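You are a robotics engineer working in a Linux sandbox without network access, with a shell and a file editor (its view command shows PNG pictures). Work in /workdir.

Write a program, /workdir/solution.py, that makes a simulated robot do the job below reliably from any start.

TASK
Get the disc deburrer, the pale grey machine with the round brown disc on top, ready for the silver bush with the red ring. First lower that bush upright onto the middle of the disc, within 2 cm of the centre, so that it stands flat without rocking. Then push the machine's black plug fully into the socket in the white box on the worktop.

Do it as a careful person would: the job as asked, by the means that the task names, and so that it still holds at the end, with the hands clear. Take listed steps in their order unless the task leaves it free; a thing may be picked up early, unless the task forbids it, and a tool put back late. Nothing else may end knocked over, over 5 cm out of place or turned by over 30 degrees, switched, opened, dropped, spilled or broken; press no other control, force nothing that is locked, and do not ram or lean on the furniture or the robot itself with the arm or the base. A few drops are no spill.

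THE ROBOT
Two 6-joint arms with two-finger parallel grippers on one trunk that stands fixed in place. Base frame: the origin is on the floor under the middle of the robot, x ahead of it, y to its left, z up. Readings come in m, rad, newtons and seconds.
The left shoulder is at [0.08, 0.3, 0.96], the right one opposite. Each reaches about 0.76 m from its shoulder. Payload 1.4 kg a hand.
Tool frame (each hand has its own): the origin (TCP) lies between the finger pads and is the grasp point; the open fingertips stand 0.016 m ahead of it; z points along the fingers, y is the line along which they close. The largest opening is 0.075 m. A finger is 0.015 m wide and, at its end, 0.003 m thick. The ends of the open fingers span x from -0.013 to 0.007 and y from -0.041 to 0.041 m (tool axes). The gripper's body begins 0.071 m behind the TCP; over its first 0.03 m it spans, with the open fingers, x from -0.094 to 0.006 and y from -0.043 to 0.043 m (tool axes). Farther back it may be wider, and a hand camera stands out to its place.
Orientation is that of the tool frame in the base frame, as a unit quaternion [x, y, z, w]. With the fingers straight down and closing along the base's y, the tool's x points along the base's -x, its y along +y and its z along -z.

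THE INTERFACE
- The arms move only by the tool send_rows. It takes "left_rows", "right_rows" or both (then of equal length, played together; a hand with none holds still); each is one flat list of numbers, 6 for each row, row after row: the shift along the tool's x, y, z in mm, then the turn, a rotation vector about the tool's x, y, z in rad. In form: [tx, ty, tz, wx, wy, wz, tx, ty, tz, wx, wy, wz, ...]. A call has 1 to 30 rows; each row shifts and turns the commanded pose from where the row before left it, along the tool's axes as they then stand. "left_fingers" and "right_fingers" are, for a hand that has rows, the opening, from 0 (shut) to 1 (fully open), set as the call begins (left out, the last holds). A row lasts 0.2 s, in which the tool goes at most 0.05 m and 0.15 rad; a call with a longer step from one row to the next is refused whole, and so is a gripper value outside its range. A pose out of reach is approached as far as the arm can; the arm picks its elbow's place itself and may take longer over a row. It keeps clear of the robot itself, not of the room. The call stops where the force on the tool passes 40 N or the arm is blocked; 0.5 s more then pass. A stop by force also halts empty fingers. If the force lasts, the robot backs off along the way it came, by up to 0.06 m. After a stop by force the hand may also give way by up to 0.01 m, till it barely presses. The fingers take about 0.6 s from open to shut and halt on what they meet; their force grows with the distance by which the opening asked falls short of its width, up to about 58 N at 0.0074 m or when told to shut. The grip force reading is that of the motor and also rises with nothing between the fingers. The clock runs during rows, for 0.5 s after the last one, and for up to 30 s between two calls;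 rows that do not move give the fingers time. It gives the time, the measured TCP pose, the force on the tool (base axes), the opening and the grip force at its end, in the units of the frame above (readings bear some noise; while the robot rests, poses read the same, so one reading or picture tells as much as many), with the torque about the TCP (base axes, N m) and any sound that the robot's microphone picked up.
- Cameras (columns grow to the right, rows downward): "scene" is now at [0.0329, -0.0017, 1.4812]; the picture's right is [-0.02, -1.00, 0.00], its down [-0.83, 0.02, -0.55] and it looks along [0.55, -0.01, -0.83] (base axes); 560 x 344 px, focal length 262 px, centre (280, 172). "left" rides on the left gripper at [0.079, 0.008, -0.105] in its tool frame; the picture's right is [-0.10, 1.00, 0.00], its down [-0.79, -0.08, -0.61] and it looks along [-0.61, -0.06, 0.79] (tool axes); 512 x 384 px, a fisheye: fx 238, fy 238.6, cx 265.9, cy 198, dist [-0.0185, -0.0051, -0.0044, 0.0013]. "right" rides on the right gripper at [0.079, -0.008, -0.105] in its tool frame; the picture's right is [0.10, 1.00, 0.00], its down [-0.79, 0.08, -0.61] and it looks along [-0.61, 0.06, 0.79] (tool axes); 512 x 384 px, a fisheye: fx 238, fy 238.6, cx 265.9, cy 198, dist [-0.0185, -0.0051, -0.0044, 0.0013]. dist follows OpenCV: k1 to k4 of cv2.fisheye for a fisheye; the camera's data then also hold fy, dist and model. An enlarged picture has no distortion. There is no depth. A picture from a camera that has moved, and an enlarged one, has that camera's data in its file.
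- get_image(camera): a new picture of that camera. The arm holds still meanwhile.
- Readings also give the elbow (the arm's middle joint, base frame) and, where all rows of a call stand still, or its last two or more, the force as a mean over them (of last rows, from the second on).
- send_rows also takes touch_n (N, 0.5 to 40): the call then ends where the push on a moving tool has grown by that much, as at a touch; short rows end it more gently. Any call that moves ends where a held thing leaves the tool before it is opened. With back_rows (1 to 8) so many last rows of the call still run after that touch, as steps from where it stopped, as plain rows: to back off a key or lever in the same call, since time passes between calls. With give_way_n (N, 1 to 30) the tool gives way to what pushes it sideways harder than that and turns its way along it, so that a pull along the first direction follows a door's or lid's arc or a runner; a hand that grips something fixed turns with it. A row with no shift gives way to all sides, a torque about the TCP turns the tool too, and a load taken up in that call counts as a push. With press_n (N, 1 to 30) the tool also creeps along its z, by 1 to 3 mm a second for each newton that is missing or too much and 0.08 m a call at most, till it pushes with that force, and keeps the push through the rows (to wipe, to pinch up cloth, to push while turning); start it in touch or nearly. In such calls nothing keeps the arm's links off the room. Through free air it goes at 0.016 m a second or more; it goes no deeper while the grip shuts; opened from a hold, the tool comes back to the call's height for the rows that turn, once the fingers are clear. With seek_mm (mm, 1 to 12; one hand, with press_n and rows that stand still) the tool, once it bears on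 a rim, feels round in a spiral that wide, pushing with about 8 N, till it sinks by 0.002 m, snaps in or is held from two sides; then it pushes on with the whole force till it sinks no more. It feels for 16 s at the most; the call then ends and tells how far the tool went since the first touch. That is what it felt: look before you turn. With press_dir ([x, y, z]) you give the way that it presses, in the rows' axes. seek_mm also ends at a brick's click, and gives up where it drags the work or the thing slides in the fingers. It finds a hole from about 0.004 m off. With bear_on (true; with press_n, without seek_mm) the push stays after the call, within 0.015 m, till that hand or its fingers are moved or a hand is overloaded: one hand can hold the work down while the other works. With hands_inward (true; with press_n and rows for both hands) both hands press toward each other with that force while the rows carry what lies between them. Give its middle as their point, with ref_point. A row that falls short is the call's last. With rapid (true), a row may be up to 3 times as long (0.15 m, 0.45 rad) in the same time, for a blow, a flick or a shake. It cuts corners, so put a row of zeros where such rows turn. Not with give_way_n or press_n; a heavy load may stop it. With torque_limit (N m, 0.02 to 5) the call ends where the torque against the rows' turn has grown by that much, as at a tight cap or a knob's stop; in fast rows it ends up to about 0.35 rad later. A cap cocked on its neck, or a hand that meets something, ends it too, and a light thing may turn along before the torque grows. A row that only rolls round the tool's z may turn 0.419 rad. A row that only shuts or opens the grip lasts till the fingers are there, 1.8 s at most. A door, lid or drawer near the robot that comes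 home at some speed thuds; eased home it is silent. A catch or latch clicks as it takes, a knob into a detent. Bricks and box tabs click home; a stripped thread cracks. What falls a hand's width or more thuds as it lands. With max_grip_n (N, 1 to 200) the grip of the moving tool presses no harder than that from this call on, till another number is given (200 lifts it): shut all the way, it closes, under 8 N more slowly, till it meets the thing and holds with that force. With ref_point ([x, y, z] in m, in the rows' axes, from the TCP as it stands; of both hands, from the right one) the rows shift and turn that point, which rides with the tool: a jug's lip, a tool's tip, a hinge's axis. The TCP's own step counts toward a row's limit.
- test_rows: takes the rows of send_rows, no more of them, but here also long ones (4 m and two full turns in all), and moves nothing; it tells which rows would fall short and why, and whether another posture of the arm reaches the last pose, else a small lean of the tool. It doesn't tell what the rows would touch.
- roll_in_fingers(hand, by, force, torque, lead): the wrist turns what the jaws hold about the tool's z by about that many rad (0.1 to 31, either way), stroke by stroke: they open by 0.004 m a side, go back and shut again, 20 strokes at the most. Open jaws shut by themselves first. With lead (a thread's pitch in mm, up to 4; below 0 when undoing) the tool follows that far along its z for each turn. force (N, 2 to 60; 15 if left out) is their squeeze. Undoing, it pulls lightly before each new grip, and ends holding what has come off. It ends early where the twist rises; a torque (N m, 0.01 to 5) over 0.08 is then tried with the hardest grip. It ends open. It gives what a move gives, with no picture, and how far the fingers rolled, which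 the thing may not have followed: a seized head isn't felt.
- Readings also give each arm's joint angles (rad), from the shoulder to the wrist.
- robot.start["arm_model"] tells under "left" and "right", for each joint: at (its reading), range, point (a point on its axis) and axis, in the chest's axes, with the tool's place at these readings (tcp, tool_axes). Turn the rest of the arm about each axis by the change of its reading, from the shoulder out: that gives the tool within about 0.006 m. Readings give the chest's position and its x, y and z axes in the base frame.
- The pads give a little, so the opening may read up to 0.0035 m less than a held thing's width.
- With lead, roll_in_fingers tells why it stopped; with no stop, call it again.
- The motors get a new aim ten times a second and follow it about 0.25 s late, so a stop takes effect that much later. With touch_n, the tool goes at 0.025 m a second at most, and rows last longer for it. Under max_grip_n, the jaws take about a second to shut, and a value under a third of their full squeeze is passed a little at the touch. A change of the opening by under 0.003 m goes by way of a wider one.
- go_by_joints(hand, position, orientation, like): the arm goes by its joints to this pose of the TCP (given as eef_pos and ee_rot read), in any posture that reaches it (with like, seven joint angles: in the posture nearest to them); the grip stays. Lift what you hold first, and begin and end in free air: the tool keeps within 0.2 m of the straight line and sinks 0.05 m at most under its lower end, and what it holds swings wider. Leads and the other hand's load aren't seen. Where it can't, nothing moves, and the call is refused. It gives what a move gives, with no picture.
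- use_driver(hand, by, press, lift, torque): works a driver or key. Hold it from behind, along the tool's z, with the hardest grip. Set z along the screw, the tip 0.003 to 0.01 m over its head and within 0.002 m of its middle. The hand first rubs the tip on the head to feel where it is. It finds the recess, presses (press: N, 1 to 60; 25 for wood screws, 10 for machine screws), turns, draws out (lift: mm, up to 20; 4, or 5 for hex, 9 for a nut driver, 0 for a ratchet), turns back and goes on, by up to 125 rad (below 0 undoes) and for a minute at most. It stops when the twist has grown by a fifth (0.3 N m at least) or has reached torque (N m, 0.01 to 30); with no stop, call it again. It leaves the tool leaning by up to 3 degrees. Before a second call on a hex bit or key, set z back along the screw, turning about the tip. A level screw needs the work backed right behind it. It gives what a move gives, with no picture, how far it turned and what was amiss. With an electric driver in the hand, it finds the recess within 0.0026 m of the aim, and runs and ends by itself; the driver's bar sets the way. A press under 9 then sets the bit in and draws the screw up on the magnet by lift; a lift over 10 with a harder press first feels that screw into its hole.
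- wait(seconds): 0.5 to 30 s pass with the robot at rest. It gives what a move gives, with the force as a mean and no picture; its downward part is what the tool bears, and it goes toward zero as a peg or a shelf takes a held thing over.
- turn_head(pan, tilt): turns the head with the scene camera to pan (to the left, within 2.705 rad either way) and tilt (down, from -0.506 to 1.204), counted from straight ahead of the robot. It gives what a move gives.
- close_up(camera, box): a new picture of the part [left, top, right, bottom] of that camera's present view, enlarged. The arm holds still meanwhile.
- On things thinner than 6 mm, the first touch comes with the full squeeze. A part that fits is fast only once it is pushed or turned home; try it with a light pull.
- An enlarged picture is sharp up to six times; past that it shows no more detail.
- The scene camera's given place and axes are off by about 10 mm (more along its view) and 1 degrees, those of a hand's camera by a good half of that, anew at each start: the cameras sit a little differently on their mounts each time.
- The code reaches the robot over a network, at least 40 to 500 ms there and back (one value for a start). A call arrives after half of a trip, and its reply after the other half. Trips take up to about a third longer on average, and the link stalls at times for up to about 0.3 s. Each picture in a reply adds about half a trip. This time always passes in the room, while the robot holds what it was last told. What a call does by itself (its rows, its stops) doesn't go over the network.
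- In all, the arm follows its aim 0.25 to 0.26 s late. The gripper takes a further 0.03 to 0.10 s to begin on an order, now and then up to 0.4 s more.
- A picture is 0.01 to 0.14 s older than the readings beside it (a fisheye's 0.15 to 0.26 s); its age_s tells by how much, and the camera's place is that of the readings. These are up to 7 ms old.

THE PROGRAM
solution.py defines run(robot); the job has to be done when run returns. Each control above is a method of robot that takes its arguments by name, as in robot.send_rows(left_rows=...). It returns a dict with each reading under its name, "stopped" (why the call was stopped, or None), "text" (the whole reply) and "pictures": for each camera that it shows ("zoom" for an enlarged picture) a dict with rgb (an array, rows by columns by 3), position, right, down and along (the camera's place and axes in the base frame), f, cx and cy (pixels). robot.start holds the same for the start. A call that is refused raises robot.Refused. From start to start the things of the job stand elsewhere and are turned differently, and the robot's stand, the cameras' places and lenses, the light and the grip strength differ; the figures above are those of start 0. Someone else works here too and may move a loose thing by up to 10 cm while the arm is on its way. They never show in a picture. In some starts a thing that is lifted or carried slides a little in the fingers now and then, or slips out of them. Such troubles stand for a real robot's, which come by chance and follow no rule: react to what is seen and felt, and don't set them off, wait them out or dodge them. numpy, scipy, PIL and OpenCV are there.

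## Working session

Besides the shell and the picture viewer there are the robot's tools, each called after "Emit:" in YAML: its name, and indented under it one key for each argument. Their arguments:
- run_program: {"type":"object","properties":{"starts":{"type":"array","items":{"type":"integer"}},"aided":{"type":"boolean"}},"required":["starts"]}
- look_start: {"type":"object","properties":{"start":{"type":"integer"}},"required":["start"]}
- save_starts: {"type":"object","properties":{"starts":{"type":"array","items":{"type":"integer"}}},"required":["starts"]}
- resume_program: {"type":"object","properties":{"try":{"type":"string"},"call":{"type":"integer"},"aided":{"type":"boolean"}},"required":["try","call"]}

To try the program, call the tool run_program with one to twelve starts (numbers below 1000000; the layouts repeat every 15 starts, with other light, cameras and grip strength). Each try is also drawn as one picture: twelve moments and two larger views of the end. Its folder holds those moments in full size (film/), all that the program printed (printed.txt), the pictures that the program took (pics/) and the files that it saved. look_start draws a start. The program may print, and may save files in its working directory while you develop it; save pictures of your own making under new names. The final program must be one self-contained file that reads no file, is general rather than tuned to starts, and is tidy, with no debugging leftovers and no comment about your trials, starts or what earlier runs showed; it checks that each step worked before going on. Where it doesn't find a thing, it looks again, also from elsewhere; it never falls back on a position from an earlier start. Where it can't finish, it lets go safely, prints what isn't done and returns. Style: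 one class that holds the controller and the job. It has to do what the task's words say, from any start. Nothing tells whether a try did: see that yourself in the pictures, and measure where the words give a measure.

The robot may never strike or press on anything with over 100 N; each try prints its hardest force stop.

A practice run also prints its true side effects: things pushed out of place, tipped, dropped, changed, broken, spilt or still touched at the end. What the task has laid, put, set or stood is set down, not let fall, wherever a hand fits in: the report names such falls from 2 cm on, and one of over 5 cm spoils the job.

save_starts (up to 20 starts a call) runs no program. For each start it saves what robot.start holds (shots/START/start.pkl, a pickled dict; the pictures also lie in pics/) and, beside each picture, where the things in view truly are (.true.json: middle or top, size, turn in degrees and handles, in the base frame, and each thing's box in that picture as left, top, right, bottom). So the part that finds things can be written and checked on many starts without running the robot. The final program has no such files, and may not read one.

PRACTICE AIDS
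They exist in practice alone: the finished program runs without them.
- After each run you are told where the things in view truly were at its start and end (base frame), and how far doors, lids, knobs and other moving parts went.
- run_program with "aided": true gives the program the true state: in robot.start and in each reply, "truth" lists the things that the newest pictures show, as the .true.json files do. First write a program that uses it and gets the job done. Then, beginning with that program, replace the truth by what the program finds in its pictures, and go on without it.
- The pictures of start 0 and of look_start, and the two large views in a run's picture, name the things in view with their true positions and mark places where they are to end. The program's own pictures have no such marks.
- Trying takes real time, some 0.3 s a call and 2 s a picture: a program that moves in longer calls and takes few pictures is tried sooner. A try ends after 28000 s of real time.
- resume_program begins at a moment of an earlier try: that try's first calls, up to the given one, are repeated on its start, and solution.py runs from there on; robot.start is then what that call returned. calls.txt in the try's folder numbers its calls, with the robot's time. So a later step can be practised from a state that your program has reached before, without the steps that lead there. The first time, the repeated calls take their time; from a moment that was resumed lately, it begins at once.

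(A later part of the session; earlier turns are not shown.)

```bash
cd /workdir/dev; cat p1.py p3.py
```

```text
"""Stand the red-ringed bush on the deburrer's disc, then push the deburrer's plug into its socket."""
import itertools

import cv2
import numpy as np
from numpy.linalg import inv, norm
from scipy.spatial import ConvexHull
from scipy.spatial.transform import Rotation

X, Y, Z = np.eye(3)
DARK, BRIGHT, EITHER, LINE, RED = 1, -1, 0, 2, 3    # what an outline's inside is like; LINE is a thin dark line
NOTHING = dict(pose=None, score=0.0, shown=0.0, length=0.0)


# ---------------------------------------------------------------- geometry (poses are 4 x 4; all of it broadcasts)

def unit(v):
    return v / (norm(v, axis=-1, keepdims=True) + 1e-12)


def turn(vector):
    return Rotation.from_rotvec(np.reshape(vector, (-1, 3))).as_matrix().reshape(np.shape(vector)[:-1] + (3, 3))


def about(axis, degrees):
    return turn(np.multiply.outer(np.radians(degrees), axis))


def pose(place, R=np.eye(3)):
    P = np.zeros(np.broadcast_shapes(np.shape(place)[:-1], R.shape[:-2]) + (4, 4))
    P[..., :3, :3], P[..., :3, 3], P[..., 3, 3] = R, place, 1
    return P


def at(P):
    return P[..., :3, 3]


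def axes(P):
    return P[..., :3, :3]


def apply(P, points):
    return points @ axes(P).swapaxes(-1, -2) + (at(P) if np.ndim(points) == 1 else at(P)[..., None, :])


def moved(P, shift, angle=np.zeros(3)):
    """P shifted, and turned about its own origin, both in base axes."""
    return pose(at(P) + shift, turn(angle) @ axes(P))


def twist(A, B):
    """The shift and the turn that take pose A to pose B."""
    R = axes(B) @ axes(A).swapaxes(-1, -2)
    angle = Rotation.from_matrix(R.reshape(-1, 3, 3)).as_rotvec().reshape(R.shape[:-1])
    return np.concatenate([at(B) - at(A), angle], -1)


def grid(*ranges):
    return np.stack(np.meshgrid(*ranges, indexing="ij"), -1).reshape(-1, len(ranges))


def cuboid(P, half):
    """The planes round a box: a point p is inside where planes @ (p, 1) < 0."""
    normals = np.vstack([axes(P).T, -axes(P).T])
    return np.c_[normals, -normals @ at(P) - np.tile(half, 2)]


def shades(planes, eye, points, margin=0.0):
    """Whether the solid inside these planes lies between the eye and the points."""
    a, b = [p @ planes[:, :3].T + planes[:, 3] - margin for p in (eye[..., None, :], points)]
    share = a / (a - b + 1e-12)
    near, far = np.where(a > b, share, -np.inf).max(-1), np.where(a < b, share, np.inf).min(-1)
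    return (near < far) & (near < 1) & (far > 0)


def distance(box, points):
    """Signed distance of points from a box."""
    d = np.abs(apply(inv(box[0]), points)) - box[1]
    return norm(np.maximum(d, 0), axis=-1) + np.minimum(d.max(-1), 0)


def spread(shift, degrees):
    """Standard deviations of a pose."""
    return np.r_[np.broadcast_to(shift, 3), np.radians(np.broadcast_to(degrees, 3))]


# ---------------------------------------------------------------- pictures

def camera(picture):
    rgb = cv2.GaussianBlur(picture["rgb"].astype(np.float32), (0, 0), 0.9)
    R = Rotation.from_matrix(np.array([picture[k] for k in ("right", "down", "along")]).T).as_matrix()
    return dict(pose=pose(picture["position"], R), f=picture["f"], centre=np.array([picture["cx"], picture["cy"]]),
                size=np.array(rgb.shape[1::-1]), rgb=rgb, grey=rgb.mean(2) + 12, screens=[],
                red=(rgb[..., 0] - rgb[..., 1:].max(2)) / (rgb[..., 0] + 25))


def project(cam, points):
    d = (points - at(cam["pose"])) @ axes(cam["pose"])
    return cam["centre"] + cam["f"] * d[..., :2] / np.maximum(d[..., 2:], 1e-3)


def ray(cam, uv):
    d = (uv - cam["centre"]) / cam["f"]
    return unit(np.concatenate([d, np.ones_like(d[..., :1])], -1)) @ axes(cam["pose"]).T


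def on_level(cam, uv, z):
    d = ray(cam, uv)
    return at(cam["pose"]) + d * (z - cam["pose"][2, 3]) / d[..., 2:]


def scale(cam, point):
    """Pixels to the metre at a point."""
    return cam["f"] / np.maximum((point - at(cam["pose"])) @ cam["pose"][:3, 2], 1e-3)


def sightline(cam, P):
    """The covariance of a place taken from one picture, which is unsure along the line of sight."""
    line = unit(at(P) - at(cam["pose"]))
    return 0.0008 ** 2 * np.eye(3) + 0.005 ** 2 * np.outer(line, line)


def within(cam, uv, margin=3):
    return ((uv > margin) & (uv < cam["size"] - 1 - margin)).all(-1)


def sample(image, uv):
    spots = np.resize(uv.astype(np.float32), (uv.size // 1024 + 1, 512, 2))
    values = cv2.remap(image, spots, None, cv2.INTER_LINEAR, borderMode=cv2.BORDER_REPLICATE)
    return values.reshape((-1,) + image.shape[2:])[:uv.size // 2].reshape(uv.shape[:-1] + image.shape[2:])


# ---------------------------------------------------------------- outlines
# An outline has one row for each point: place, tangent, outward direction, kind and weight, in the thing's frame.

def outline(points, tangent, outward, kind, weight=1.0):
    parts = [np.broadcast_to(v, points.shape) for v in (points, tangent, outward)]
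    return np.concatenate(parts + [np.broadcast_to(v, points.shape[:-1])[..., None] for v in (kind, weight)], -1)


def joined(*parts):
    lead = np.broadcast_shapes(*[p.shape[:-2] for p in parts])
    return np.concatenate([np.broadcast_to(p, lead + p.shape[-2:]) for p in parts], -2)


def circle(centre, radius, n, kind, axis=Z):
    out = about(axis, np.arange(n) * 360 / n) @ X
    return outline(centre + radius * out, np.cross(axis, out), out, kind)


def rod(eye, start, end, radius, n, kind):
    """The two flanks of a cylinder."""
    along = unit(end - start)
    side = unit(np.cross(along, start - eye))[..., None, :]
    return joined(*[outline(np.linspace(start, end, n) + radius * out, along, out, kind) for out in (side, -side)])


def block(eye, centre, half, radius, n, kind):
    """The silhouette of a box with rounded edges."""
    inner, parts = np.array(half) - radius, []
    for k, sa, sb in itertools.product(range(3), (1, -1), (1, -1)):
        e, a, b = np.roll(np.eye(3), -k, 0) * [[1], [sa], [sb]]
        middle, count = centre + inner * (a + b), max(2, round(n * inner[k] / inner.max()))
        flanks = rod(eye, middle - inner * e, middle + inner * e, radius, count, kind)
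        flanks = np.where((flanks[..., :1, 6:9] @ (a + b) > 0)[..., None], flanks[..., :count, :], flanks[..., count:, :])
        flanks[..., 10] = (flanks[..., 6:9] @ a >= 0) & (flanks[..., 6:9] @ b >= 0)
        parts.append(flanks)
    return joined(*parts)


def seen_as(cam, shape, P):
    """A thing's outline at pose P: points, pixels, pixel normals, their change with a shift, kinds and weights."""
    eye = at(cam["pose"])
    rows = shape(apply(inv(P), eye))
    points, R = apply(P, rows[..., :3]), axes(P).swapaxes(-1, -2)
    plane = np.cross(rows[..., 3:6] @ R, points - eye)
    plane *= np.sign((plane * (rows[..., 6:9] @ R)).sum(-1, keepdims=True) + 1e-15)
    normal = plane @ cam["pose"][:3, :2]
    gain = plane / (norm(normal, axis=-1, keepdims=True) + 1e-12) * scale(cam, points)[..., None]
    uv = project(cam, points)
    shown = within(cam, uv)
    for screen in cam["screens"]:
        shown &= ~shades(screen, eye, points, 0.0015)
    weight = rows[..., 10] * norm(plane, axis=-1) / norm(points - eye, axis=-1)
    return points, uv, unit(normal), gain, rows[..., 9], weight * shown, weight


def nearest_edges(cam, uv, normal, kind, reach, width, weak=0.015):
    """For each point, the way along its normal to the best edge of its kind, and that edge's strength (0 to 1)."""
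    s = np.arange(-2 * (reach + width + 1), 2 * (reach + width + 1) + 1) / 2
    spots = uv[:, None] + s[:, None] * normal[:, None]
    side = 1.5 * normal[:, None, ::-1] * (1, -1)
    grey, red = [sum(sample(cam[key], spots + k * side) for k in (-1, 0, 1)) / 3 for key in ("grey", "red")]
    level = np.where(kind[:, None] == RED, -red, grey / grey.mean(1, keepdims=True))
    slope = np.roll(level, -2, 1) - np.roll(level, 2, 1)
    left, right = np.roll(level, 2 * width, 1), np.roll(level, -2 * width, 1)
    dip = 1.5 * (np.minimum(left, right) - level)
    r = np.select([kind[:, None] == LINE, kind[:, None] == EITHER], [dip, np.abs(slope)], np.sign(kind)[:, None] * slope)
    before, after = np.roll(r, 1, 1), np.roll(r, -1, 1)
    peak = (r >= before) & (r > after) & (r > weak) & (np.abs(s) <= reach)
    merit = peak * r / (np.abs(r) + 4 * weak) * np.exp(-(s / reach) ** 2)
    best = np.arange(len(uv)), merit.argmax(1)
    a, b, c = before[best], r[best], after[best]
    way = s[best[1]] + np.clip(0.25 * (a - c) / np.minimum(a - 2 * b + c, -1e-9), -0.25, 0.25)
    return way, peak[best] * b / (np.abs(b) + 2 * weak)


def fit(cam, shape, P, sigma, reach=0.005, prior=None, swell=0.00005):
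    """Draw an outline onto the picture's edges, from pose P on, held to the prior pose by the deviations sigma.
    Light and blur may make the whole outline swell or shrink by about so much."""
    prior, hold = P if prior is None else prior, np.diag(np.full(7, swell ** -2.0))
    hold[:6, :6] = np.diag(sigma ** -2.0) if sigma.ndim == 1 else inv(sigma @ sigma.T)
    pixels, swollen = scale(cam, at(P)), 0.0
    for span in np.ceil(np.geomspace(max(2, reach * pixels), 2, 7)).astype(int):
        points, uv, normal, gain, kind, weight, whole = seen_as(cam, shape, P)
        use, outer = weight > 0, pixels * np.isin(kind, (EITHER, DARK))[:, None]
        if use.sum() < 8:
            return NOTHING
        uv = uv + swollen * outer * normal
        way, strength = nearest_edges(cam, uv[use], normal[use], kind[use], span, max(2, round(0.0007 * pixels)))
        J, x = np.hstack([gain, np.cross(points - at(P), gain), outer])[use], np.zeros(7)
        for width in np.geomspace(span, max(0.8, span / 5), 6):
            w = weight[use] * strength / (1 + ((way - J @ x) / width) ** 2) ** 2 / max(1, span / 3) ** 2 / 2
            info = J.T @ (w[:, None] * J)
            x = np.linalg.solve(info + hold, J.T @ (w * way) + hold @ np.r_[twist(P, prior), -swollen])
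        P, swollen = moved(P, x[:3], x[3:6]), swollen + x[6]
    met = strength * np.exp(-((way - J @ x) / max(1.5, 0.0005 * pixels)) ** 2)
    return dict(pose=P, score=np.average(met, weights=weight[use]), shown=weight.sum() / whole.sum(),
                length=weight.sum(), info=info[:6, :6], swollen=swollen)


def merit(found):
    return (found["score"] - 0.35) * found["length"]


def likeliest(cam, shape, poses, count, blur=0.0009, boost=1):
    """Of many poses, some unlike ones whose outlines run best along the picture's edges."""
    pixels = np.median(scale(cam, at(poses)))
    soft = cv2.GaussianBlur(np.log(cam["grey"]), (0, 0), blur * pixels)
    slopes = np.dstack(np.gradient(soft)[::-1]) * blur * pixels
    scores = []
    for part in np.array_split(poses, len(poses) // 2000 + 1):
        _, uv, normal, _, kind, weight, _ = seen_as(cam, shape, part)
        slope = sample(slopes, uv)
        size = norm(slope, axis=-1)
        cosine = (slope * normal).sum(-1) / (size + 1e-9)
        met = np.where((np.abs(kind) == 1) & (kind * cosine < 0), 0, cosine ** 8) * size / (size + 0.04)
        scores.append(((met - 0.1) * weight).sum(-1))
    left, chosen = poses[np.argsort(-np.concatenate(scores) * boost)[:2000]], []
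    while len(left) and len(chosen) < count:
        chosen.append(left[0])
        away = twist(left[0], left)
        along = away[:, :3] @ unit(at(left[0]) - at(cam["pose"]))
        left = left[norm(away / spread(0.0035, 18), axis=1) ** 2 - 0.9 * (along / 0.0035) ** 2 > 1]
    return chosen


# ---------------------------------------------------------------- the arm and the hand

JOINTS = [0, 1, 3, 4, 5, 6]                         # the readings that are real joints
STIFFNESS = np.array([80, 80, 80, 10, 10, 10.0])    # N m / rad
ELBOW_STEP = 0.05                                   # a row's change of 1 / elbow angle; faster, the arm trails its readings
GIVE = 0.0004                                       # m / N: how far the arm bends without the readings showing it
FULL = 0.075                                        # the widest opening


def hand_pose(place, azimuth, lean, roll=0):
    """Fingers leaning forward from straight down, toward the azimuth; without roll they close level (degrees)."""
    return pose(place, about(Z, azimuth) @ about(X, roll) @ about(-Y, lean) @ np.diag([-1.0, 1, -1]))


def raised(hand, way):
    """A hand's pose moved upward in the plane of its pads."""
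    return moved(hand, way * unit(Z - hand[:3, 1] * hand[2, 1]))


def heading(direction):
    return np.degrees(np.arctan2(direction[..., 1], direction[..., 0]))


def tilt(P):
    return np.degrees(np.arccos(np.clip(P[..., 2, 2], -1, 1)))


def levelled(P):
    """P set upright by the least turn."""
    axis = np.cross(P[..., :3, 2], Z)
    return moved(P, 0, unit(axis) * np.radians(tilt(P))[..., None])


def forward(arm, q):
    """The tool's pose and Jacobian at joint angles q."""
    P, points, lines = np.eye(4), [], []
    for k in range(6):
        points.append(apply(P, arm["point"][k]) + 0 * q[..., :3])
        lines.append(axes(P) @ arm["axis"][k] + 0 * q[..., :3])
        R = turn((q[..., k, None] - arm["at"][k]) * arm["axis"][k])
        P = P @ pose(arm["point"][k] - R @ arm["point"][k], R)
    P, points, lines = P @ arm["tool"], np.stack(points, -2), np.stack(lines, -2)
    return P, np.concatenate([np.cross(lines, at(P)[..., None, :] - points), lines], -1).swapaxes(-1, -2)


def solve(arm, goals, margin):
    """Joint angles, a margin short of their limits, that bring the tool to these poses' places, turned most like them."""
    low, high = arm["range"].T + [[0, 0, 0.42, 0, 0, 0], [0] * 6] + np.outer([margin, -margin], [1, 1, 1, 1, 1, 0.3])
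    q = arm["at"] + 0 * at(goals)[..., :1]
    for lever in np.geomspace(0.3, 0.015, 18):
        (P, J), over = forward(arm, q), np.clip(q, low, high) - q
        weight = np.r_[1, 1, 1, lever, lever, 2.5 * lever]
        miss, J = twist(P, goals) * weight, J * weight[:, None]
        stiffness = J.swapaxes(-1, -2) @ J + np.eye(6) * ((over != 0) + 0.01 * lever ** 2)[..., None]
        step = np.linalg.solve(stiffness, J.swapaxes(-1, -2) @ miss[..., None] + over[..., None])[..., 0]
        q = q + step / np.maximum(1, np.abs(step).max(-1, keepdims=True) / 0.4)
    return q


def feasible(arm, goals, margin, point=np.zeros(3)):
    """These poses, turned about a point of the tool as far as the arm needs to reach them."""
    arm, goals = dict(arm, tool=arm["tool"] @ pose(point)), goals @ pose(point)
    nearest = forward(arm, solve(arm, goals, margin))[0]
    miss = at(goals) - at(nearest)
    return moved(nearest, miss * (norm(miss, axis=-1, keepdims=True) < 0.003)) @ pose(-point)


def stages(start, end, shift, angle, eased=False, least=0):
    """Poses on the straight way to the end, in steps of at most this shift and angle."""
    way = twist(start, end)
    count = int(max(norm(way[:3]) / shift, norm(way[3:]) / angle, least) * (1.5 if eased else 1)) + 1
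    share = np.linspace(0, 1, count + 1)[1:, None]
    share = share ** 2 * (3 - 2 * share) if eased else share
    return list(moved(start, share * way[:3], share * way[3:]))


def hand_points(width):
    """Points on the fingers, the gripper's body and its camera, in the tool frame."""
    z, share, outer, side = grid(np.linspace(0.016, -0.06, 9), (0, 0.33, 0.67, 1), (0, 1), (1, -1)).T
    back = np.interp(z, (-0.045, -0.035, 0.016), (-0.093, -0.06, -0.005))
    fingers = np.stack([0.007 + share * (back - 0.007), side * outer * (0.008 - 0.31 * z), z], 1)
    body = grid((-0.094, -0.044, 0.006), (-0.045, 0, 0.045), (-0.071, -0.1, -0.15))
    points = np.vstack([fingers, body, grid((0.071, 0.093), (-0.02, 0.02), (-0.101, -0.123)), [[0.04, 0, -0.112]]])
    return points + np.multiply.outer(width, np.outer(np.r_[side, np.zeros(len(points) - len(side))], Y / 2))


def hand_solids(P, width):
    """What a hand at this pose hides from a camera: two wedges and the gripper's body."""
    z, share, outer = grid((0.016, -0.05), (0, 1), (0, 1)).T
    finger = np.stack([0.007 - share * (0.012 + 1.08 * (0.016 - z)), width / 2 + outer * (0.008 - 0.31 * z), z], 1)
    wedges = [ConvexHull(apply(P, finger * [1, side, 1])).equations for side in (1, -1)]
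    body = cuboid(P @ pose([-0.044, 0, -0.14]), (0.05, 0.055, 0.095))
    return [np.unique(planes.round(7), axis=0) for planes in wedges] + [body]


def pad_points():
    """Points all over a finger's pad, in the tool frame, and the pad's breadth at each."""
    z, share = grid(np.linspace(0.016, -0.024, 41), np.linspace(0, 1, 21)).T
    breadths = 0.012 + 1.08 * (0.016 - z)
    return np.stack([0.007 - share * breadths, 0 * z, z], 1), breadths


def plug_grips():
    """Ways to hold the plug: on its flanks, over a diagonal, or on its ends short of the cord's sleeve.
    Gives the hand's poses in the plug's frame, its turn from the cord's heading, and what speaks against each."""
    kinds = np.array([(0, 0), (35, 1.3), (41, 0.9), (48, 0.7), (53, 0.8), (58, 1.3), (64, 2.2), (70, 3.5), (90, 0.2)])
    k, side, lean, rise = grid(range(len(kinds)), (1, -1), np.arange(-15, 71, 5), (-0.002, 0.001, 0.004, 0.007)).T
    swivel, drawback = kinds[k.astype(int)].T
    hands = hand_pose(np.outer(rise, Z), side * swivel - 90, lean) @ pose(np.outer(np.where(swivel % 90, -0.001, -0.006), Z))
    points, breadths = pad_points()
    pad = apply(hands, points)
    room = np.sqrt(np.maximum(0.0072 ** 2 - (pad[..., 2] - np.clip(pad[..., 2], STUB[2], PLUG[2])) ** 2, 0))
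    shift = -np.outer((swivel == 90) * side * np.where(room > 0, room + side[:, None] * pad[..., 0], 0).max(1), X)
    covered = (np.abs(pad + shift[:, None]) < PLUG - 0.004).all(-1) @ breadths * 50
    drawback += 40 / (covered + 1) + (rise / 0.012) ** 2 + ((lean - 35) / np.where(lean > 35, 24, 60)) ** 2
    return moved(hands, shift), side * swivel, drawback


def breadth(held):
    """How wide a plug at this pose in the tool frame is between the fingers."""
    return 2 * np.abs(held[..., 1, :3]) @ PLUG


def clearance(poses, width, boxes):
    points = apply(poses, hand_points(width))
    return np.min([distance(box, points).min(-1) for box in boxes], 0)


def arm_model(start, hand):
    model, chest = start["arm_model"][hand], pose(start["chest position"], np.transpose(start["chest axes"]))
    part = {key: np.array(model[key], float)[JOINTS] for key in ("at", "range", "point", "axis")}
    tool = pose(model["tcp"], Rotation.from_matrix(np.transpose(model["tool_axes"])).as_matrix())
    return dict(part, point=apply(chest, part["point"]), axis=unit(part["axis"] @ axes(chest).T), tool=chest @ tool)
```

```bash
cd /workdir/dev; cat p2.py
```

```text
# ---------------------------------------------------------------- the things (sizes in m)
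# The plug's frame has its origin in the middle of the body, x along the row of pins, z up; the cord leaves along -y.

PLUG = np.array([0.0177, 0.0197, 0.012])        # half sizes of the plug's body
ROUNDING = 0.0056                               # of its edges
STUB = np.array([0, -0.033, 0.0018])            # the end of the stiff sleeve round the cord
PINS = 0.0312                                   # from the middle of the body to the tips of the pins
CORD_ROOT = np.array([0.058, -0.085, -0.076])   # where the cord leaves the machine, from the middle of the disc
CORD = 0.125                                    # how far the sleeve may go from there
DISC = 0.058                                    # radius
BUSH_HEIGHT, BARREL, NECK = 0.057, 0.0175, 0.013
RING = 0.047                                    # the red ring's height on the bush
BUSH_WEIGHT = 3.0                               # N


def blobs(mask):
    """The pixels of each connected patch, the largest first."""
    count, labels, stats, _ = cv2.connectedComponentsWithStats(mask.astype(np.uint8))
    for k in sorted(range(1, count), key=lambda k: -stats[k, 4])[:8]:
        yield np.argwhere(labels == k)[:, ::-1].astype(float)


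def facing(rows, eye):
    """Of a circle round an upright cylinder, the half toward the eye."""
    front = ((eye[..., None, :] - rows[..., :3]) * rows[..., 6:9]).sum(-1) > 0.25 * norm(eye[..., None, :2], axis=-1)
    return outline(rows[..., :3] + 0 * eye[..., None, :], rows[..., 3:6], rows[..., 6:9], rows[..., 9], front * rows[..., 10])


def machine_outline(eye):
    """Origin: the middle of the disc's top."""
    case = block(eye, -0.0512 * Z, (0.0795, 0.0847, 0.04), 0.012, 30, EITHER)
    case[..., 10] *= (case[..., 2] > -0.075) & ~shades(cuboid(pose(-0.006 * Z), (0.064, 0.064, 0.006)), eye, case[..., :3])
    return joined(case, circle(0 * Z, DISC, 48, EITHER), circle(0 * Z, 0.0067, 12, BRIGHT),
                  facing(circle(-0.011 * Z, 0.0643, 64, DARK), eye))


def find_discs(cam):
    """Where the middle of a round, level, brown disc may be."""
    r, g, b = np.moveaxis(cam["rgb"] / np.percentile(cam["rgb"], 90, (0, 1)), 2, 0)
    brown = (r - b > 0.13 * (r + 0.1)) & (g > 0.53 * r) & (g > 0.93 * b) & (r < 0.85)
    for pixels in blobs(cv2.morphologyEx(brown.astype(np.uint8), cv2.MORPH_OPEN, np.ones((3, 3)))):
        rim = cv2.convexHull(pixels.astype(np.float32))[:, 0]
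        if len(rim) > 7 and (ray(cam, rim)[:, 2] < -0.1).all():
            eye = at(cam["pose"])
            flat = on_level(cam, rim, eye[2] - 1)[:, :2].astype(np.float32)
            middle, radius = cv2.minEnclosingCircle(flat)
            if cv2.contourArea(flat) > 0.75 * np.pi * radius ** 2:
                place = eye + (np.r_[middle, eye[2] - 1] - eye) * DISC / radius
                if 0.6 < place[2] < 1.25:
                    yield place


def find_machine(cam, expected, sigma, span=0.04):
    """The machine, within span of where it is expected."""
    way, offsets = at(expected) - at(cam["pose"]), np.arange(-span, span, 0.004)
    swings = grid(offsets, offsets, np.array([-1, 0, 1]) * sigma[3] * norm(way)) @ axes(cam["pose"]).T / norm(way)
    places = at(cam["pose"]) + (turn(swings) @ way) * (1 + np.array([-0.4, 0, 0.4]) * span / norm(way))[:, None, None]
    poses = pose(places, turn(swings) @ axes(expected)).reshape(-1, 4, 4)
    guesses = [expected] + likeliest(cam, machine_outline, poses, 8, 0.002)
    return max((fit(cam, machine_outline, P, sigma, 0.006, expected) for P in guesses), key=merit)


def peaks(image, apart, least):
    """The pixels where an image has a local maximum, the highest first."""
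    spots = np.argwhere((image == cv2.dilate(image, np.ones((int(apart) | 1,) * 2))) & (image > least))
    return spots[np.argsort(-image[tuple(spots.T)]), ::-1].astype(float)


def socket_outline(eye):
    """Origin: the middle of the plate's top; the holes lie along y."""
    rim = block(eye, -0.005 * Z, (0.042, 0.042, 0.005), 0.003, 24, EITHER)
    rim[..., 10] *= (rim[..., 2] > -0.004) & (np.abs(rim[..., 5]) < 0.5)
    holes = [circle(side * 0.0095 * Y, 0.0028, 16, DARK) for side in (1, -1)]
    seams = [outline(out * 0.042 + np.linspace(-0.034, 0.034, 16)[:, None] * along - 0.0085 * Z + 0 * eye[..., None, :], along,
                     -Z, LINE, (eye @ out - 0.042 > 0.6 * eye[..., 2])[..., None]) for out, along in ((-X, Y), (Y, X), (-Y, X))]
    return joined(rim, circle(0 * Z, 0.02485, 48, LINE), *holes, *seams)


def find_socket(cam, expected, sigma, span=0.05):
    """The socket, from a pair of dark spots on a light ground, within span of where it is expected."""
    pixels, eye, grey = scale(cam, at(expected)), at(cam["pose"]), np.log(cam["grey"])
    disc = cv2.getStructuringElement(cv2.MORPH_ELLIPSE, (int(0.011 * pixels) | 1,) * 2)
    ground = cv2.morphologyEx(grey, cv2.MORPH_CLOSE, disc)
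    dark = cv2.GaussianBlur(ground - grey, (0, 0), 0.001 * pixels) * (ground > np.percentile(grey, 98) - 0.6)
    spots = peaks(dark, 0.005 * pixels, 0.03)
    spots = spots[norm(spots - project(cam, at(expected)), axis=1) < (span + 0.01) * pixels][:150]
    rays, poses = ray(cam, spots), []
    for tilt in about(cam["pose"][:3, 0], np.array([-1.5, -0.75, 0, 0.75, 1.5]) * np.degrees(sigma[3])):
        R = tilt @ axes(expected)
        flat = rays / np.maximum(-rays @ R[:, 2:], 0.02)
        a, b = np.triu_indices(len(flat), 1)
        line = (flat[a] - flat[b]) @ R
        places = eye + (flat[a] + flat[b]) / 2 * 0.019 / norm(line, axis=1, keepdims=True)
        angles = (np.degrees(np.arctan2(line[:, 1], line[:, 0])) % 180) - 90
        off = places - at(expected)
        near = (norm(off, axis=1) < span) & (np.abs(off[:, 2]) < 0.06) & (np.abs(angles) < 3 * np.degrees(sigma[5]) + 5)
        poses += list(pose(places[near], R @ about(Z, angles[near])))
    offsets = np.arange(-0.012, 0.013, 0.001)
    guesses = likeliest(cam, socket_outline, moved(expected, grid(offsets, offsets) @ cam["pose"][:3, :2].T), 2)
    guesses += likeliest(cam, socket_outline, np.array(poses), 4) if poses else []
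    return max((fit(cam, socket_outline, P, sigma, 0.004, expected) for P in guesses), key=merit)


def plate_colour(cam, socket):
    return np.percentile(sample(cam["rgb"], project(cam, apply(socket, 0.033 * about(Z, np.arange(12) * 30) @ X))), 65, 0)


def bush_outline(eye):
    """Origin: the middle of the foot."""
    bands = [facing(circle(h * Z, NECK, 32, RED), eye) for h in (RING - 0.0024, RING + 0.0025)]
    bands[0][..., 6:9], bands[1][..., 6:9] = -Z, Z
    top = joined(circle(BUSH_HEIGHT * Z, 0.00465, 12, DARK), circle(BUSH_HEIGHT * Z, 0.0127, 24, EITHER))
    top = outline(top[:, :3] + 0 * eye[..., None, :], top[:, 3:6], top[:, 6:9], top[:, 9],
                  eye[..., 2:] - BUSH_HEIGHT > 0.15 * norm(eye, axis=-1, keepdims=True))
    return joined(rod(eye, 0.002 * Z, 0.032 * Z, BARREL, 12, EITHER), rod(eye, 0.04 * Z, 0.055 * Z, NECK, 8, EITHER),
                  facing(circle(0.0005 * Z, BARREL, 32, EITHER), eye), top, *bands)


def bush_poses(cam, places, lying):
    """The bush standing or lying on these places, as far as nothing hides them."""
    for screen in cam["screens"]:
        places = places[~shades(screen, at(cam["pose"]), places + BARREL * Z)]
    if not lying:
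        return pose(places)
    return (pose(places[:, None] + BARREL * Z, about(Z, np.arange(0, 360, 15)) @ about(Y, 90)) @ pose(-0.025 * Z)).reshape(-1, 4, 4)


def find_bush(cam, poses, sigma):
    """The likeliest of these poses of the bush: red on its ring, and neither above nor below it."""
    if not len(poses):
        return NOTHING
    toward = apply(inv(poses), at(cam["pose"]))
    around = about(Z, np.degrees(np.arctan2(toward[:, 1:2], toward[:, :1])) + (-45, -20, 0, 20, 45)) @ X * NECK
    below, ring, above = [project(cam, apply(poses, around + h * Z)) for h in (RING - 0.006, RING, RING + 0.006)]
    red = sample(cam["red"], ring)
    band = np.minimum(red - sample(cam["red"], below), red - sample(cam["red"], above)).mean(1) * within(cam, ring).all(1)
    poses = poses[band > max(0.06, 0.5 * band.max())]
    guesses = likeliest(cam, bush_outline, poses, 4) if len(poses) else []
    return max((fit(cam, bush_outline, P, sigma, 0.004) for P in guesses), key=merit, default=NOTHING)


def find_bin(cam, table, R, height=0.09):
    """A box, turned like R, round the largest red thing on the worktop."""
    for pixels in blobs(cam["red"] > 0.3):
        ends = [on_level(cam, pixels, z) @ R for z in (table, table + height)]
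        low, high = np.max([e.min(0) for e in ends], 0)[:2], np.min([e.max(0) for e in ends], 0)[:2]
        if (high - low > 0.05).all():
            return [(pose(np.r_[(R @ np.r_[low + high, 0])[:2] / 2, table + height / 2], R), np.r_[high - low, height] / 2)]
    return []


def plug_body(eye, n=5):
    """The silhouette, and the edges between the lighter top and the sides."""
    inner, rim = PLUG - ROUNDING, block(eye, 0 * Z, PLUG, ROUNDING, n, EITHER)
    above = (eye[..., 2] - PLUG[2]) / norm(eye, axis=-1)
    rim[..., 10] *= np.where((rim[..., 8] > 0.7) & (np.abs(above[..., None] - 0.1) < 0.2), 0.5, 1)
    parts = [rim]
    for side, along in ((X, Y), (-X, Y), (Y, X), (-Y, X)):
        middle = inner * (side + Z) + ROUNDING * (np.sin(0.5) * side + np.cos(0.5) * Z)
        shown = ((eye - middle) @ side > 0.25 * norm(eye, axis=-1)) & (above > 0)
        points = np.linspace(middle - inner * along, middle + inner * along, n) + 0 * eye[..., None, :]
        parts.append(outline(points, along, side - Z, BRIGHT, 0.6 * shown[..., None]))
    return joined(*parts)


def plug_outline(eye):
    body = plug_body(eye, 16)
    body[..., 10] *= ~shades(cuboid(pose(STUB + 0.005 * Y), (0.005, 0.009, 0.005)), eye, body[..., :3])
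    pins = [rod(eye, x * X - 0.013 * Z, x * X - 0.028 * Z, 0.0024, 9, EITHER) for x in (-0.0095, 0.0095)]
    rest = joined(rod(eye, STUB + 0.011 * Y, STUB, 0.0053, 7, EITHER), circle(STUB, 0.0053, 12, EITHER, Y), *pins)
    rest[..., 10] *= ~shades(cuboid(np.eye(4), PLUG), eye, rest[..., :3])
    return joined(body, rest)


def leanings(least, most):
    """Turns about level axes, within this range of degrees."""
    steps = np.arange(-105, 106, 15) * (1 + least / 150)
    turns = grid(steps, steps, [0])
    return turn(np.radians(turns[(least <= norm(turns, axis=1)) & (norm(turns, axis=1) <= most)]))


def resting(places, R):
    """Poses of the plug, turned by each R, with its lowest point at each place's height."""
    ends = np.vstack([grid((-0.0095, 0.0095), [0], [-PINS]), grid((-0.018, 0.018), (-0.02, 0.02), (-0.012, 0.012))])
    R = R.reshape(-1, 3, 3)
    return pose(places[:, None] - (R[:, 2] @ ends.T).min(1)[:, None] * Z, R).reshape(-1, 4, 4)


def plainness(cam, poses, white, screens=()):
    """How far the faces of a plug at these poses would be dark, colourless and even (0 to 1)."""
    eye, spots = at(cam["pose"]), grid([1], (-1, 0, 1), (-1, 0, 1))
    toward = unit(((eye - at(poses))[:, None] @ axes(poses))[:, 0])
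    faces = np.array([np.roll(spots, k, 1) * (PLUG - 0.006 * (np.arange(3) != k)) for k in range(3)])
    points = apply(poses, (faces * np.sign(toward)[:, None, None]).reshape(-1, 27, 3))
    uv = project(cam, points)
    weight = np.repeat(toward ** 2 / PLUG, 9, 1) * within(cam, uv)
    for screen in [*cam["screens"], *screens]:
        weight *= ~shades(screen, eye, points)
    colour = (sample(cam["rgb"], uv).reshape(-1, 3, 9, 3) + 10) / (white + 10)
    level = colour.mean(-1)
    uneven, tinted = np.log(level / np.median(level, -1, keepdims=True)), np.ptp(colour, axis=-1) / level
    plain = np.exp(-(uneven / 0.2) ** 2 - (tinted / 0.3) ** 2) * (level < 0.62)
    return (plain.reshape(-1, 27) * weight).sum(1) / (weight.sum(1) + 1e-9)


def plug_guesses(cam, poses, white, count, turns=(0, 90, 180, 270)):
    """Of many poses of the plug, the few that suit the picture best, each with the cord leaving to several sides."""
    poses = poses[sample(cam["grey"], project(cam, at(poses))) < 0.65 * white.mean()]
    if not len(poses):
        return []
    plain = np.concatenate([plainness(cam, part, white) for part in np.array_split(poses, len(poses) // 5000 + 1)])
    use = plain >= 0.6 * plain.max()
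    return [P @ pose(0 * Z, about(Z, k)) for P in likeliest(cam, plug_body, poses[use], count, 0.0011, plain[use]) for k in turns]


def find_plug(cam, guesses, white, sigma, expected, trust):
    """The best fit from these guesses. Nearness to the expected pose counts by trust, and so does little lean from it."""
    fits = []
    for P in guesses + [expected]:
        near = trust and norm(twist(expected, P) / spread(0.016, 40)) < 1
        found = dict(fit(cam, plug_outline, P, sigma, 0.003, expected if near else P, 0.0004), worth=-np.inf)
        if found["score"]:
            P, change = found["pose"], twist(expected, found["pose"])
            plain = plainness(cam, P[None], white, [cuboid(P @ pose(STUB + 0.005 * Y), (0.007, 0.009, 0.007))])[0]
            found["worth"] = (merit(found) * plain ** 0.5 - 0.12 * min(30, tilt(inv(expected) @ P)) - 130 * change[2]
                              + trust * np.exp(-norm(change / spread(0.012, 25)) ** 2))
        fits.append(found)
    global ALL; ALL = fits  # dev
    return max(fits, key=lambda found: found["worth"])


def find_fingertip(cam, tip, direction):
    """The pixel where a dark finger ends, near the tip's expected place."""
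    uv, pixels = project(cam, tip), scale(cam, tip)
    along = unit(project(cam, tip + 0.001 * direction) - uv)
    off = norm(np.dstack(np.indices(cam["grey"].shape)[::-1]) - uv, axis=2) / pixels
    dark, light = np.percentile(cam["grey"][off < 0.022], [2, 70])
    for finger in blobs((cam["grey"] < (dark + light) / 2) & (off < 0.04) & (light > 2 * dark)):
        end = finger[finger @ along > (finger @ along).max() - 0.001 * pixels]
        return end.mean(0) + along * ((end @ along).max() - end.mean(0) @ along)
```

```bash
cd /workdir/dev; cat p4.py devtail.py exp5.py
```

```text
class Job:
    """Moves both arms and does the job. Places are given in the frame that the head's camera sees."""

    def __init__(self, robot):
        self.robot, self.now = robot, dict(robot.start)
        self.wide = robot.start["pictures"]["scene"]
        hands = ("left", "right")
        self.arm = {hand: arm_model(robot.start, hand) for hand in hands}
        self.aim = {hand: self.read(hand) for hand in hands}        # the commanded pose
        self.home = dict(self.aim)
        self.fisheye = {hand: robot.start["pictures"][hand] for hand in hands}
        self.mount = {hand: inv(self.read(hand)) @ camera(self.fisheye[hand])["pose"] for hand in hands}
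        self.lens_shift = {hand: np.zeros(3) for hand in hands}     # where its camera truly sits on the hand
        self.fault = {hand: np.zeros(9) for hand in hands}          # errors of six joints and of the frame's origin
        self.doubt = {hand: np.diag(np.r_[np.radians([1, 1, 1.5, 3.5, 3, 2.5]), [0.015] * 3] ** 2) for hand in hands}
        self.force = dict.fromkeys(hands, 0.0)                      # upward, N
        self.boxes, self.white, self.snapped, self.plug, self.unrest = {}, {}, False, np.eye(4), 0

    # ------------------------------------------------------------ moving

    def read(self, hand):
        return pose(self.now[hand + "_eef_pos"], Rotation.from_quat(self.now[hand + "_ee_rot"]).as_matrix())

    def joints(self, hand):
        return np.array(self.now[hand + "_joint angles"])[JOINTS]

    def width(self, hand):
        return self.now[hand + "_gripper_width"]

    def effect(self, hand, q):
        """How the nine errors shift and turn the tool."""
        return np.hstack([forward(self.arm[hand], q)[1], np.eye(6, 3)])

    def where(self, hand):
        """The tool's pose, corrected by what its camera has seen."""
        off = self.effect(hand, self.joints(hand)) @ self.fault[hand]
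        return moved(self.read(hand), off[:3], off[3:])

    def send(self, hand, aims, opening=None, **options):
        """Play one row to each of these commanded poses. Tells whether all were played."""
        if opening is not None:
            options[hand + "_fingers"] = float(np.clip(opening / FULL, 0, 1))
        for first in range(0, len(aims), 30):
            part, before = np.array(aims[first:first + 30]), self.joints(hand)
            steps = twist(np.eye(4), inv(np.concatenate([[self.aim[hand]], part[:-1]])) @ part)
            reply = self.robot.send_rows(**{hand + "_rows": (steps * spread(1000, np.degrees(1))).ravel().tolist()}, **options)
            self.now.update(reply)
            self.snapped |= "snap" in str(reply.get("heard"))
            self.unrest = min(2, 0.6 + 4 * abs(1 / self.joints(hand)[2] - 1 / before[2]))
            self.doubt[hand] += np.diag(np.r_[0.03 * (self.joints(hand) - before), 0, 0, 0] ** 2)
            if reply["stopped"]:
                self.aim[hand], self.force[hand] = self.read(hand), 0.0
                return False
            self.aim[hand] = part[-1]
        return True

    def glide(self, hand, aims, speed=0.15, **options):
        """Take the command through these poses on straight lines, easing in and out, and rest."""
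        path, rows = [self.aim[hand]], [self.aim[hand]]
        for aim in aims:
            path += stages(path[-1], aim, 0.2 * speed, min(0.13, 1.2 * speed), True)
        swings = np.abs(np.diff(1 / solve(self.arm[hand], np.array(path), 0.03)[:, 2])) / ELBOW_STEP
        for aim, swing in zip(feasible(self.arm[hand], np.array(path[1:]), 0.03), swings):
            rows += stages(rows[-1], aim, 0.048, 0.145, least=swing)
        return self.send(hand, rows[1:] + rows[-1:] * int(min(6, 1 + swings.sum() / 3)), **options)

    def aim_for(self, hand, goal):
        """The command under which the tool truly stands at the goal and exerts the force that is set."""
        q = solve(self.arm[hand], goal, 0)
        off = self.effect(hand, q) @ self.fault[hand]
        return self.loaded(hand, moved(goal, -off[:3], -off[3:]), q, self.force[hand] * Z)

    def loaded(self, hand, aim, q, force):
        """A command with the lead that the soft joints, at angles q, need for this force."""
        P, J = forward(self.arm[hand], q)
        lead = twist(P, forward(self.arm[hand], q + J[:3].T @ force / STIFFNESS)[0])
        return moved(aim, lead[:3], lead[3:])

    def exert(self, hand, force, **options):
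        """Make the tool bear a weight where it is, or with a negative force, press down."""
        change, self.force[hand] = force - self.force[hand], force
        return self.glide(hand, [self.loaded(hand, self.aim[hand], self.joints(hand), change * Z)], **options)

    def set_down(self, hand):
        """Let the soft joints give their load over to what is just beneath, then stop pressing."""
        for _ in range(12):
            self.exert(hand, self.force[hand] - 0.8, speed=0.03)
            if self.aim[hand][2, 3] < self.read(hand)[2, 3] - 0.005:
                break
        self.force[hand] = 0.0
        self.glide(hand, [self.read(hand)], 0.05)

    def ease(self, hand):
        """Go from pressing to barely touching, without lifting what was pressed."""
        here, self.force[hand] = moved(self.where(hand), -GIVE * self.force[hand] * Z), -1.5
        self.go(hand, here)

    def go(self, hand, *goals, **options):
        """Go to these poses. Near full stretch the joints' friction reads as a great force: such a stop is not final."""
        for goal in goals:
            for tries in range(4):
                if self.glide(hand, [self.aim_for(hand, goal)], **options):
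                    break
                if tries == 3 or self.joints(hand)[2] > 0.7:
                    return False
        return True

    def settle(self, hand, goal, within=0.0015, tries=6, point=np.zeros(3), speed=0.05):
        """Lead the command beyond the goal till the soft joints have brought a point of the tool there."""
        for done in range(tries + 1):
            miss = twist(self.where(hand) @ pose(point), goal @ pose(point))
            if norm(miss[:3] / within) < 1 and norm(miss[3:]) < 0.02:
                return True
            miss[2] *= 0.75 if miss[2] < 0 else 1
            aim = moved(self.aim[hand] @ pose(point), miss[:3], miss[3:]) @ pose(-point)
            if done == tries or norm(at(aim) - at(self.aim_for(hand, goal))) > 0.04:
                return False
            self.glide(hand, [aim], speed)

    def fingers(self, hand, opening, **options):
        self.send(hand, [self.aim[hand]] * 4, opening, **options)
        return self.width(hand)

    def reachable(self, hand, goals, point=np.zeros(3), margin=0.1):
        """These poses, turned about a point of the tool as far as the arm needs."""
        arm, shift = dict(self.arm[hand], at=self.arm[hand]["at"] - self.fault[hand][:6]), self.fault[hand][6:]
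        return moved(feasible(arm, moved(goals, -shift), margin, point), shift)

    def crowding(self, poses, opening):
        """How near the hand comes to the things at these poses; 1 is a touch."""
        return np.exp(-clearance(poses, opening, self.boxes.values()) / 0.005)

    def strain(self, hand, poses, opening, rise=0.03):
        """How near these poses, and those a little higher, come to the arm's limits and to the things; 1 is too near."""
        both = np.stack([poses, moved(poses, rise * Z)])
        short = norm(twist(both, self.reachable(hand, both, margin=0.3)), axis=-1).max(0)
        return (short / 0.1) ** 2 + 1.5 * self.crowding(poses, opening)

    # ------------------------------------------------------------ looking

    def surface(self, centre, span, step):
        """Points on whatever is uppermost, within span of a centre."""
        offsets = np.arange(-span, span + step / 2, step)
        points = grid(centre[0] + offsets, centre[1] + offsets, [self.table])
        for P, half in (box for name, box in self.boxes.items() if name != "bin"):
            over = (np.abs(apply(inv(P), points)[:, :2]) < half[:2]).all(1)
            points[over, 2] = np.maximum(points[over, 2], P[2, 3] + half[2])
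        return points

    def screens(self, *names):
        return [cuboid(*self.boxes[name]) for name in names if name in self.boxes]

    def close_up(self, name, low, high, size):
        low, high = np.clip(low, 0, size - 20), np.clip(high, 20, size)
        box = [int(v) for v in np.r_[low, np.maximum(high, low + 20)]]
        return camera(self.robot.close_up(camera=name, box=box)["pictures"]["zoom"])

    def head_view(self, point, span):
        """An enlarged picture from the head, span metres wide round a point."""
        cam = camera(self.wide)
        half = span / 2 * scale(cam, point) * cam["size"] / cam["size"][0]
        return self.close_up("scene", project(cam, point) - half, project(cam, point) + half, cam["size"])

    def face(self, pan, down):
        self.now.update(self.robot.turn_head(pan=float(pan), tilt=float(down)))
        self.wide = self.robot.get_image(camera="scene")["pictures"]["scene"]

    def hand_view(self, hand, points, margin=0.012):
        """An enlarged picture from a hand, once it has come to rest, that takes in these points."""
        if self.unrest:
            self.now.update(self.robot.wait(seconds=float(self.unrest)))
            self.unrest = 0
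        lens, shift = self.fisheye[hand], pose(self.lens_shift[hand])
        seen = apply(inv(self.where(hand) @ shift @ self.mount[hand]), np.atleast_2d(points))
        angles = np.arccos(unit(seen)[:, 2:]) * unit(seen[:, :2])
        uv, pad = [lens["cx"], lens["cy"]] + lens["f"] * angles, lens["f"] * margin / norm(seen, axis=1, keepdims=True)
        low, high = (uv - pad).min(0), (uv + pad).max(0)
        size = np.array(lens["rgb"].shape[1::-1])
        half = np.clip((high - low).max() / 2, 45, 160)
        middle = np.clip((low + high) / 2, half, size - half)
        cam = self.close_up(hand, middle - half, middle + half, size)
        cam["pose"] = self.where(hand) @ shift @ inv(self.read(hand)) @ cam["pose"]
        cam["screens"] = hand_solids(self.where(hand), self.width(hand))[:2]
        return cam

    def calibrate(self, hand, side):
        """Find where the camera sits on the hand, from the open fingertips against the light room."""
        self.glide(hand, [hand_pose(at(self.home[hand]) + [-0.025, 0, 0.095], 0, 15)])
        for lean, azimuth in ((70, 0), (75, 20), (75, -20), (65, 35)):
            self.go(hand, hand_pose([0.46, side * 0.28, self.table + 0.23], side * azimuth, lean), opening=FULL)
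            tips = apply(self.where(hand), grid([0.007], np.array([-1, 1]) * (self.width(hand) / 2 + 0.0015), [0.016]))
            cam = self.hand_view(hand, tips, 0.025)
            spots = [find_fingertip(cam, tip, axes(self.where(hand)) @ [0.4, 0, 1]) for tip in tips]
            if all(spot is not None for spot in spots):
                across = np.array([np.eye(3) - np.outer(d, d) for d in ray(cam, np.array(spots))])
                eye = np.linalg.solve(across.sum(0), (across @ tips[..., None]).sum(0)[:, 0])
                if norm(across @ (tips - eye)[..., None], axis=1).max() < 0.0015 and norm(eye - at(cam["pose"])) < 0.03:
                    self.lens_shift[hand] = (eye - at(cam["pose"])) @ axes(self.where(hand))
                    return
        raise RuntimeError(f"the {hand} camera does not show the fingertips")

    def bearings(self, hand, cam, finder, known, least):
        """Correct the hand's pose by a fixed thing whose pose is known. Gives that thing's pose in the picture, or None."""
        doubt = self.doubt[hand] + np.diag(np.r_[np.radians([0.1, 0.1, 0.1, 0.4, 0.3, 0.3]), [0.0015] * 3] ** 2)
        H = self.effect(hand, self.joints(hand))
        H[:3] += np.cross(H[3:].T, at(known) - at(self.where(hand))).T
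        sigma = np.sqrt(np.diag(H @ doubt @ H.T)) + spread(0.004, 1)
        found = finder(cam, known, sigma, min(0.08, 2.5 * sigma[:3].max() + 0.01))
        if found["score"] < least or found["shown"] < 0.25:
            return None
        noise = inv(found["info"] + np.diag(spread(0.1, 30) ** -2.0)) + np.diag(spread(0.0002, 0.3) ** 2)
        gain = doubt @ H.T @ inv(H @ doubt @ H.T + noise)
        self.fault[hand] += gain @ twist(found["pose"], known)
        self.doubt[hand] = doubt - gain @ H @ doubt
        return found["pose"]

    def survey(self):
        """Find the machine, the socket and the bin from the head."""
        for pan, down in ((None, None), (0, 0.8), (0.6, 0.8), (-0.6, 0.8), (0, 0.45), (1.2, 0.8), (-1.2, 0.8)):
            if pan is not None:
                self.face(pan, down)
            for disc in find_discs(camera(self.wide)):
                way = disc - 0.05 * Z - self.wide["position"]
                self.face(np.radians(heading(way)), np.arctan2(-way[2], norm(way[:2])))
                if self.survey_round(disc):
                    return
        raise RuntimeError("the deburrer and its socket are not to be seen")

    def survey_round(self, disc):
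        whole = self.head_view(disc - 0.05 * Z, 0.8)
        socket = find_socket(whole, pose(disc - 0.057 * Z), spread((0.3, 0.3, 0.03), (1.5, 1.5, 30)), 0.3)
        if socket["score"] < 0.3:
            return False
        socket = find_socket(self.head_view(at(socket["pose"]), 0.25), socket["pose"], spread(0.02, (1.5, 1.5, 5)), 0.03)
        if socket["score"] < 0.55:
            return False
        self.socket = levelled(socket["pose"])
        self.table, R = self.socket[2, 3] - 0.039, axes(self.socket)
        cam = self.head_view(disc - 0.03 * Z, 0.4)
        disc = on_level(cam, project(cam, disc), self.table + 0.096)
        machine = find_machine(cam, pose(disc, R), spread((0.02, 0.02, 0.002), (1, 1, 3)), 0.03)
        if machine["score"] < 0.5:
            return False
        self.machine = levelled(machine["pose"])
        self.boxes = dict(table=(self.socket @ pose([0.32, 0.15, -0.089]), (0.4, 0.6, 0.05)),
                          socket=(self.socket @ pose(-0.0195 * Z), (0.042, 0.042, 0.0195)),
                          case=(self.machine @ pose(-0.0535 * Z), (0.08, 0.085, 0.0425)),
                          disc=(self.machine @ pose(-0.005 * Z), (0.06, 0.06, 0.005)))
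        self.boxes.update(zip(["bin"], find_bin(whole, self.table, R)))
        return True

    def park(self, hand):
        """Take a hand back over the things, to beside its place at the start."""
        here = self.where(hand)
        side = np.sign(self.home[hand][1, 3])
        clear = hand_pose([0.42, side * 0.3, self.table + 0.22], 0, 50)
        self.go(hand, moved(here, max(0, self.table + 0.2 - here[2, 3]) * Z - 0.04 * unit(here[:3, 2] * [1, 1, 0])), clear)


# ================= dev only
import pickle as _pk, time as _tm
np.set_printoptions(precision=1, suppress=True, linewidth=170)
_LOG = []
BUSH = 'red-ringed short bush'
_PICS = []
def _mm(t): return np.round(t * [1000, 1000, 1000, 57.3, 57.3, 57.3][:len(t)], 1)
_camera = camera
def camera(p):
    c = _camera(p); c['raw'] = p['rgb']; return c
_fit = fit
def _logged(name):
    f = globals()[name]
    def g(cam, *a, **k):
        r = f(cam, *a, **k)
        if not any(cam['raw'] is p for p in _PICS): _PICS.append(cam['raw'])
        _LOG.append(dict(fn=name, pic=[cam['raw'] is p for p in _PICS].index(True), cam={k: cam[k] for k in ('pose', 'f', 'centre', 'screens')},
                         args=[x if not (isinstance(x, np.ndarray) and x.size > 200000) else None for x in a], kw=k, out=r, t=_JOB[0].now['time_s'], truth=_JOB[0].now.get('truth'), tag=_JOB[0].tag))
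        return r
    globals()[name] = g
for _n in ('find_socket', 'find_machine', 'find_bush', 'find_plug', 'find_held_plug'):
    if _n in globals(): _logged(_n)
_JOB = [None]
class Dev(Job):
    tag = ''
    def __init__(s, robot):
        _JOB[0] = s; s.lines = []; s.moves = []; super().__init__(robot)
    def say(s, *a, loud=False):
        line = '%3d %5.1f ' % (s.robot.n, s.now['time_s']) + ' '.join(str(x) for x in a)
        s.lines.append(('*' if loud else ' ') + line)
        if loud and globals().get('LOUD'): print(line)
    def send(s, hand, aims, opening=None, **o):
        ok = super().send(hand, aims, opening, **o)
        s.moves.append((hand, s.aim[hand], s.read(hand), s.where(hand), s.joints(hand), s.now[hand + '_ft_force'], s.width(hand), s.now['time_s']))
        if not ok or 'hear' in s.now['text'] or 'sound' in s.now['text']: s.say('SEND', hand, ok, str(s.now['stopped'])[:85], [l[:90] for l in s.now['text'].split('\n') if 'reach' in l or 'sound' in l or 'hear' in l], loud=True)
        return ok
    def settle(s, hand, goal, *a, **k):
        n = len(s.moves); ok = super().settle(hand, goal, *a, **k)
        s.say('settle', hand, ok, len(s.moves) - n, _mm(twist(goal, s.where(hand))), 'lead', _mm(twist(s.read(hand), s.aim[hand])))
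        return ok
    def bearings(s, hand, cam, finder, known, least):
        b = s.where(hand); ok = super().bearings(hand, cam, finder, known, least)
        s.say('bearings', hand, ok is not None, '%.2f %.2f' % (_LOG[-1]['out']['score'], _LOG[-1]['out']['shown']), _mm(twist(b, s.where(hand))))
        return ok
    def tell(s, found, tag=None):
        if found['score']:
            P = found['pose']
            s.say('plug %s %.2f %.2f w%.0f' % (tag or s.tag, found['score'], found['shown'], found.get('worth', 0)), _mm(apply(P, -0.0103 * Z) - at(s.socket)), 'yaw %.0f tilt %.0f' % (heading(P[:3, 0]), tilt(P)), s.true())
    def true(s, name='disc deburrer plug'):
        T = {t['name']: t for t in s.now.get('truth', [])}
        if name in T:
            ref = s.T0['socket' if 'plug' in name else 'abrasive disc']['centre']; t = T[name]
            return 'TRUE %s yaw %s tilt %s' % (np.round((np.array(t['centre']) - [ref[0], ref[1], 0.909 if 'plug' in name else 0.87]) * 1000), t.get('yaw'), t.get('tilt'))
        return ''
    def close_up(s, name, low, high, size):
        low, high = np.clip(low, 0, size - 20), np.clip(high, 20, size)
        r = s.robot.close_up(camera=name, box=[int(v) for v in np.r_[low, np.maximum(high, low + 20)]])
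        if 'truth' in r: s.now['truth'] = r['truth']
        return camera(r['pictures']['zoom'])
    def snap(s, cam, tag):
        _PICS.append(cam['raw']); _LOG.append(dict(fn='snap', pic=len(_PICS) - 1, cam={k: cam[k] for k in ('pose', 'f', 'centre', 'screens')}, args=[], kw={}, out=None, t=s.now['time_s'], truth=s.now.get('truth'), tag=tag))
    def dump(s):
        state = {k: v for k, v in s.__dict__.items() if k not in ('robot', 'now')}
        _pk.dump(dict(log=_LOG, pics=_PICS, state=state), open('log.pkl', 'wb'))
        open('lines.txt', 'w').write('\n'.join(s.lines) + '\n')
import copy as _cp
class _Counted:
    def __init__(s, robot): s.r = robot; s.n = 0; s.start = robot.start; s.Refused = robot.Refused; s.shots = {}
    def __getattr__(s, name):
        f = getattr(s.r, name)
        def g(**k):
            if _JOB[0] is not None:
                s.shots[s.n] = _cp.deepcopy({k: v for k, v in _JOB[0].__dict__.items() if k not in ('robot', 'now', 'lines', 'moves', 'wide', 'fisheye', 'calibrate')})
            s.n += 1
            return f(**k)
        return g
def run(robot):
    robot = _Counted(robot)
    if 'RESUME' in globals():
        old = _pk.load(open('/workdir/runs/%s/log.pkl' % RESUME[0], 'rb'))
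        job = Dev.__new__(Dev); job.__dict__.update(old['state']); job.__dict__.update(old['state'].get('shots', {}).get(RESUME[1], {}))
        job.robot, job.now, job.lines, job.moves = robot, dict(old['state'].get('last', {}), **robot.start), [], []; _JOB[0] = job; job.shots = None; job.last = None
        robot.n = RESUME[1]
    else:
        job = Dev(robot)
        job.T0 = {t['name']: t for t in robot.start.get('truth', [])}
    try:
        main(job)
    except RuntimeError as e:
        job.say('GAVE UP', e, loud=True); print(e)
    finally:
        job.shots = robot.shots; job.last = {k: v for k, v in job.now.items() if k != 'pictures'}
        job.dump()
def main(job):
    job.work()
```

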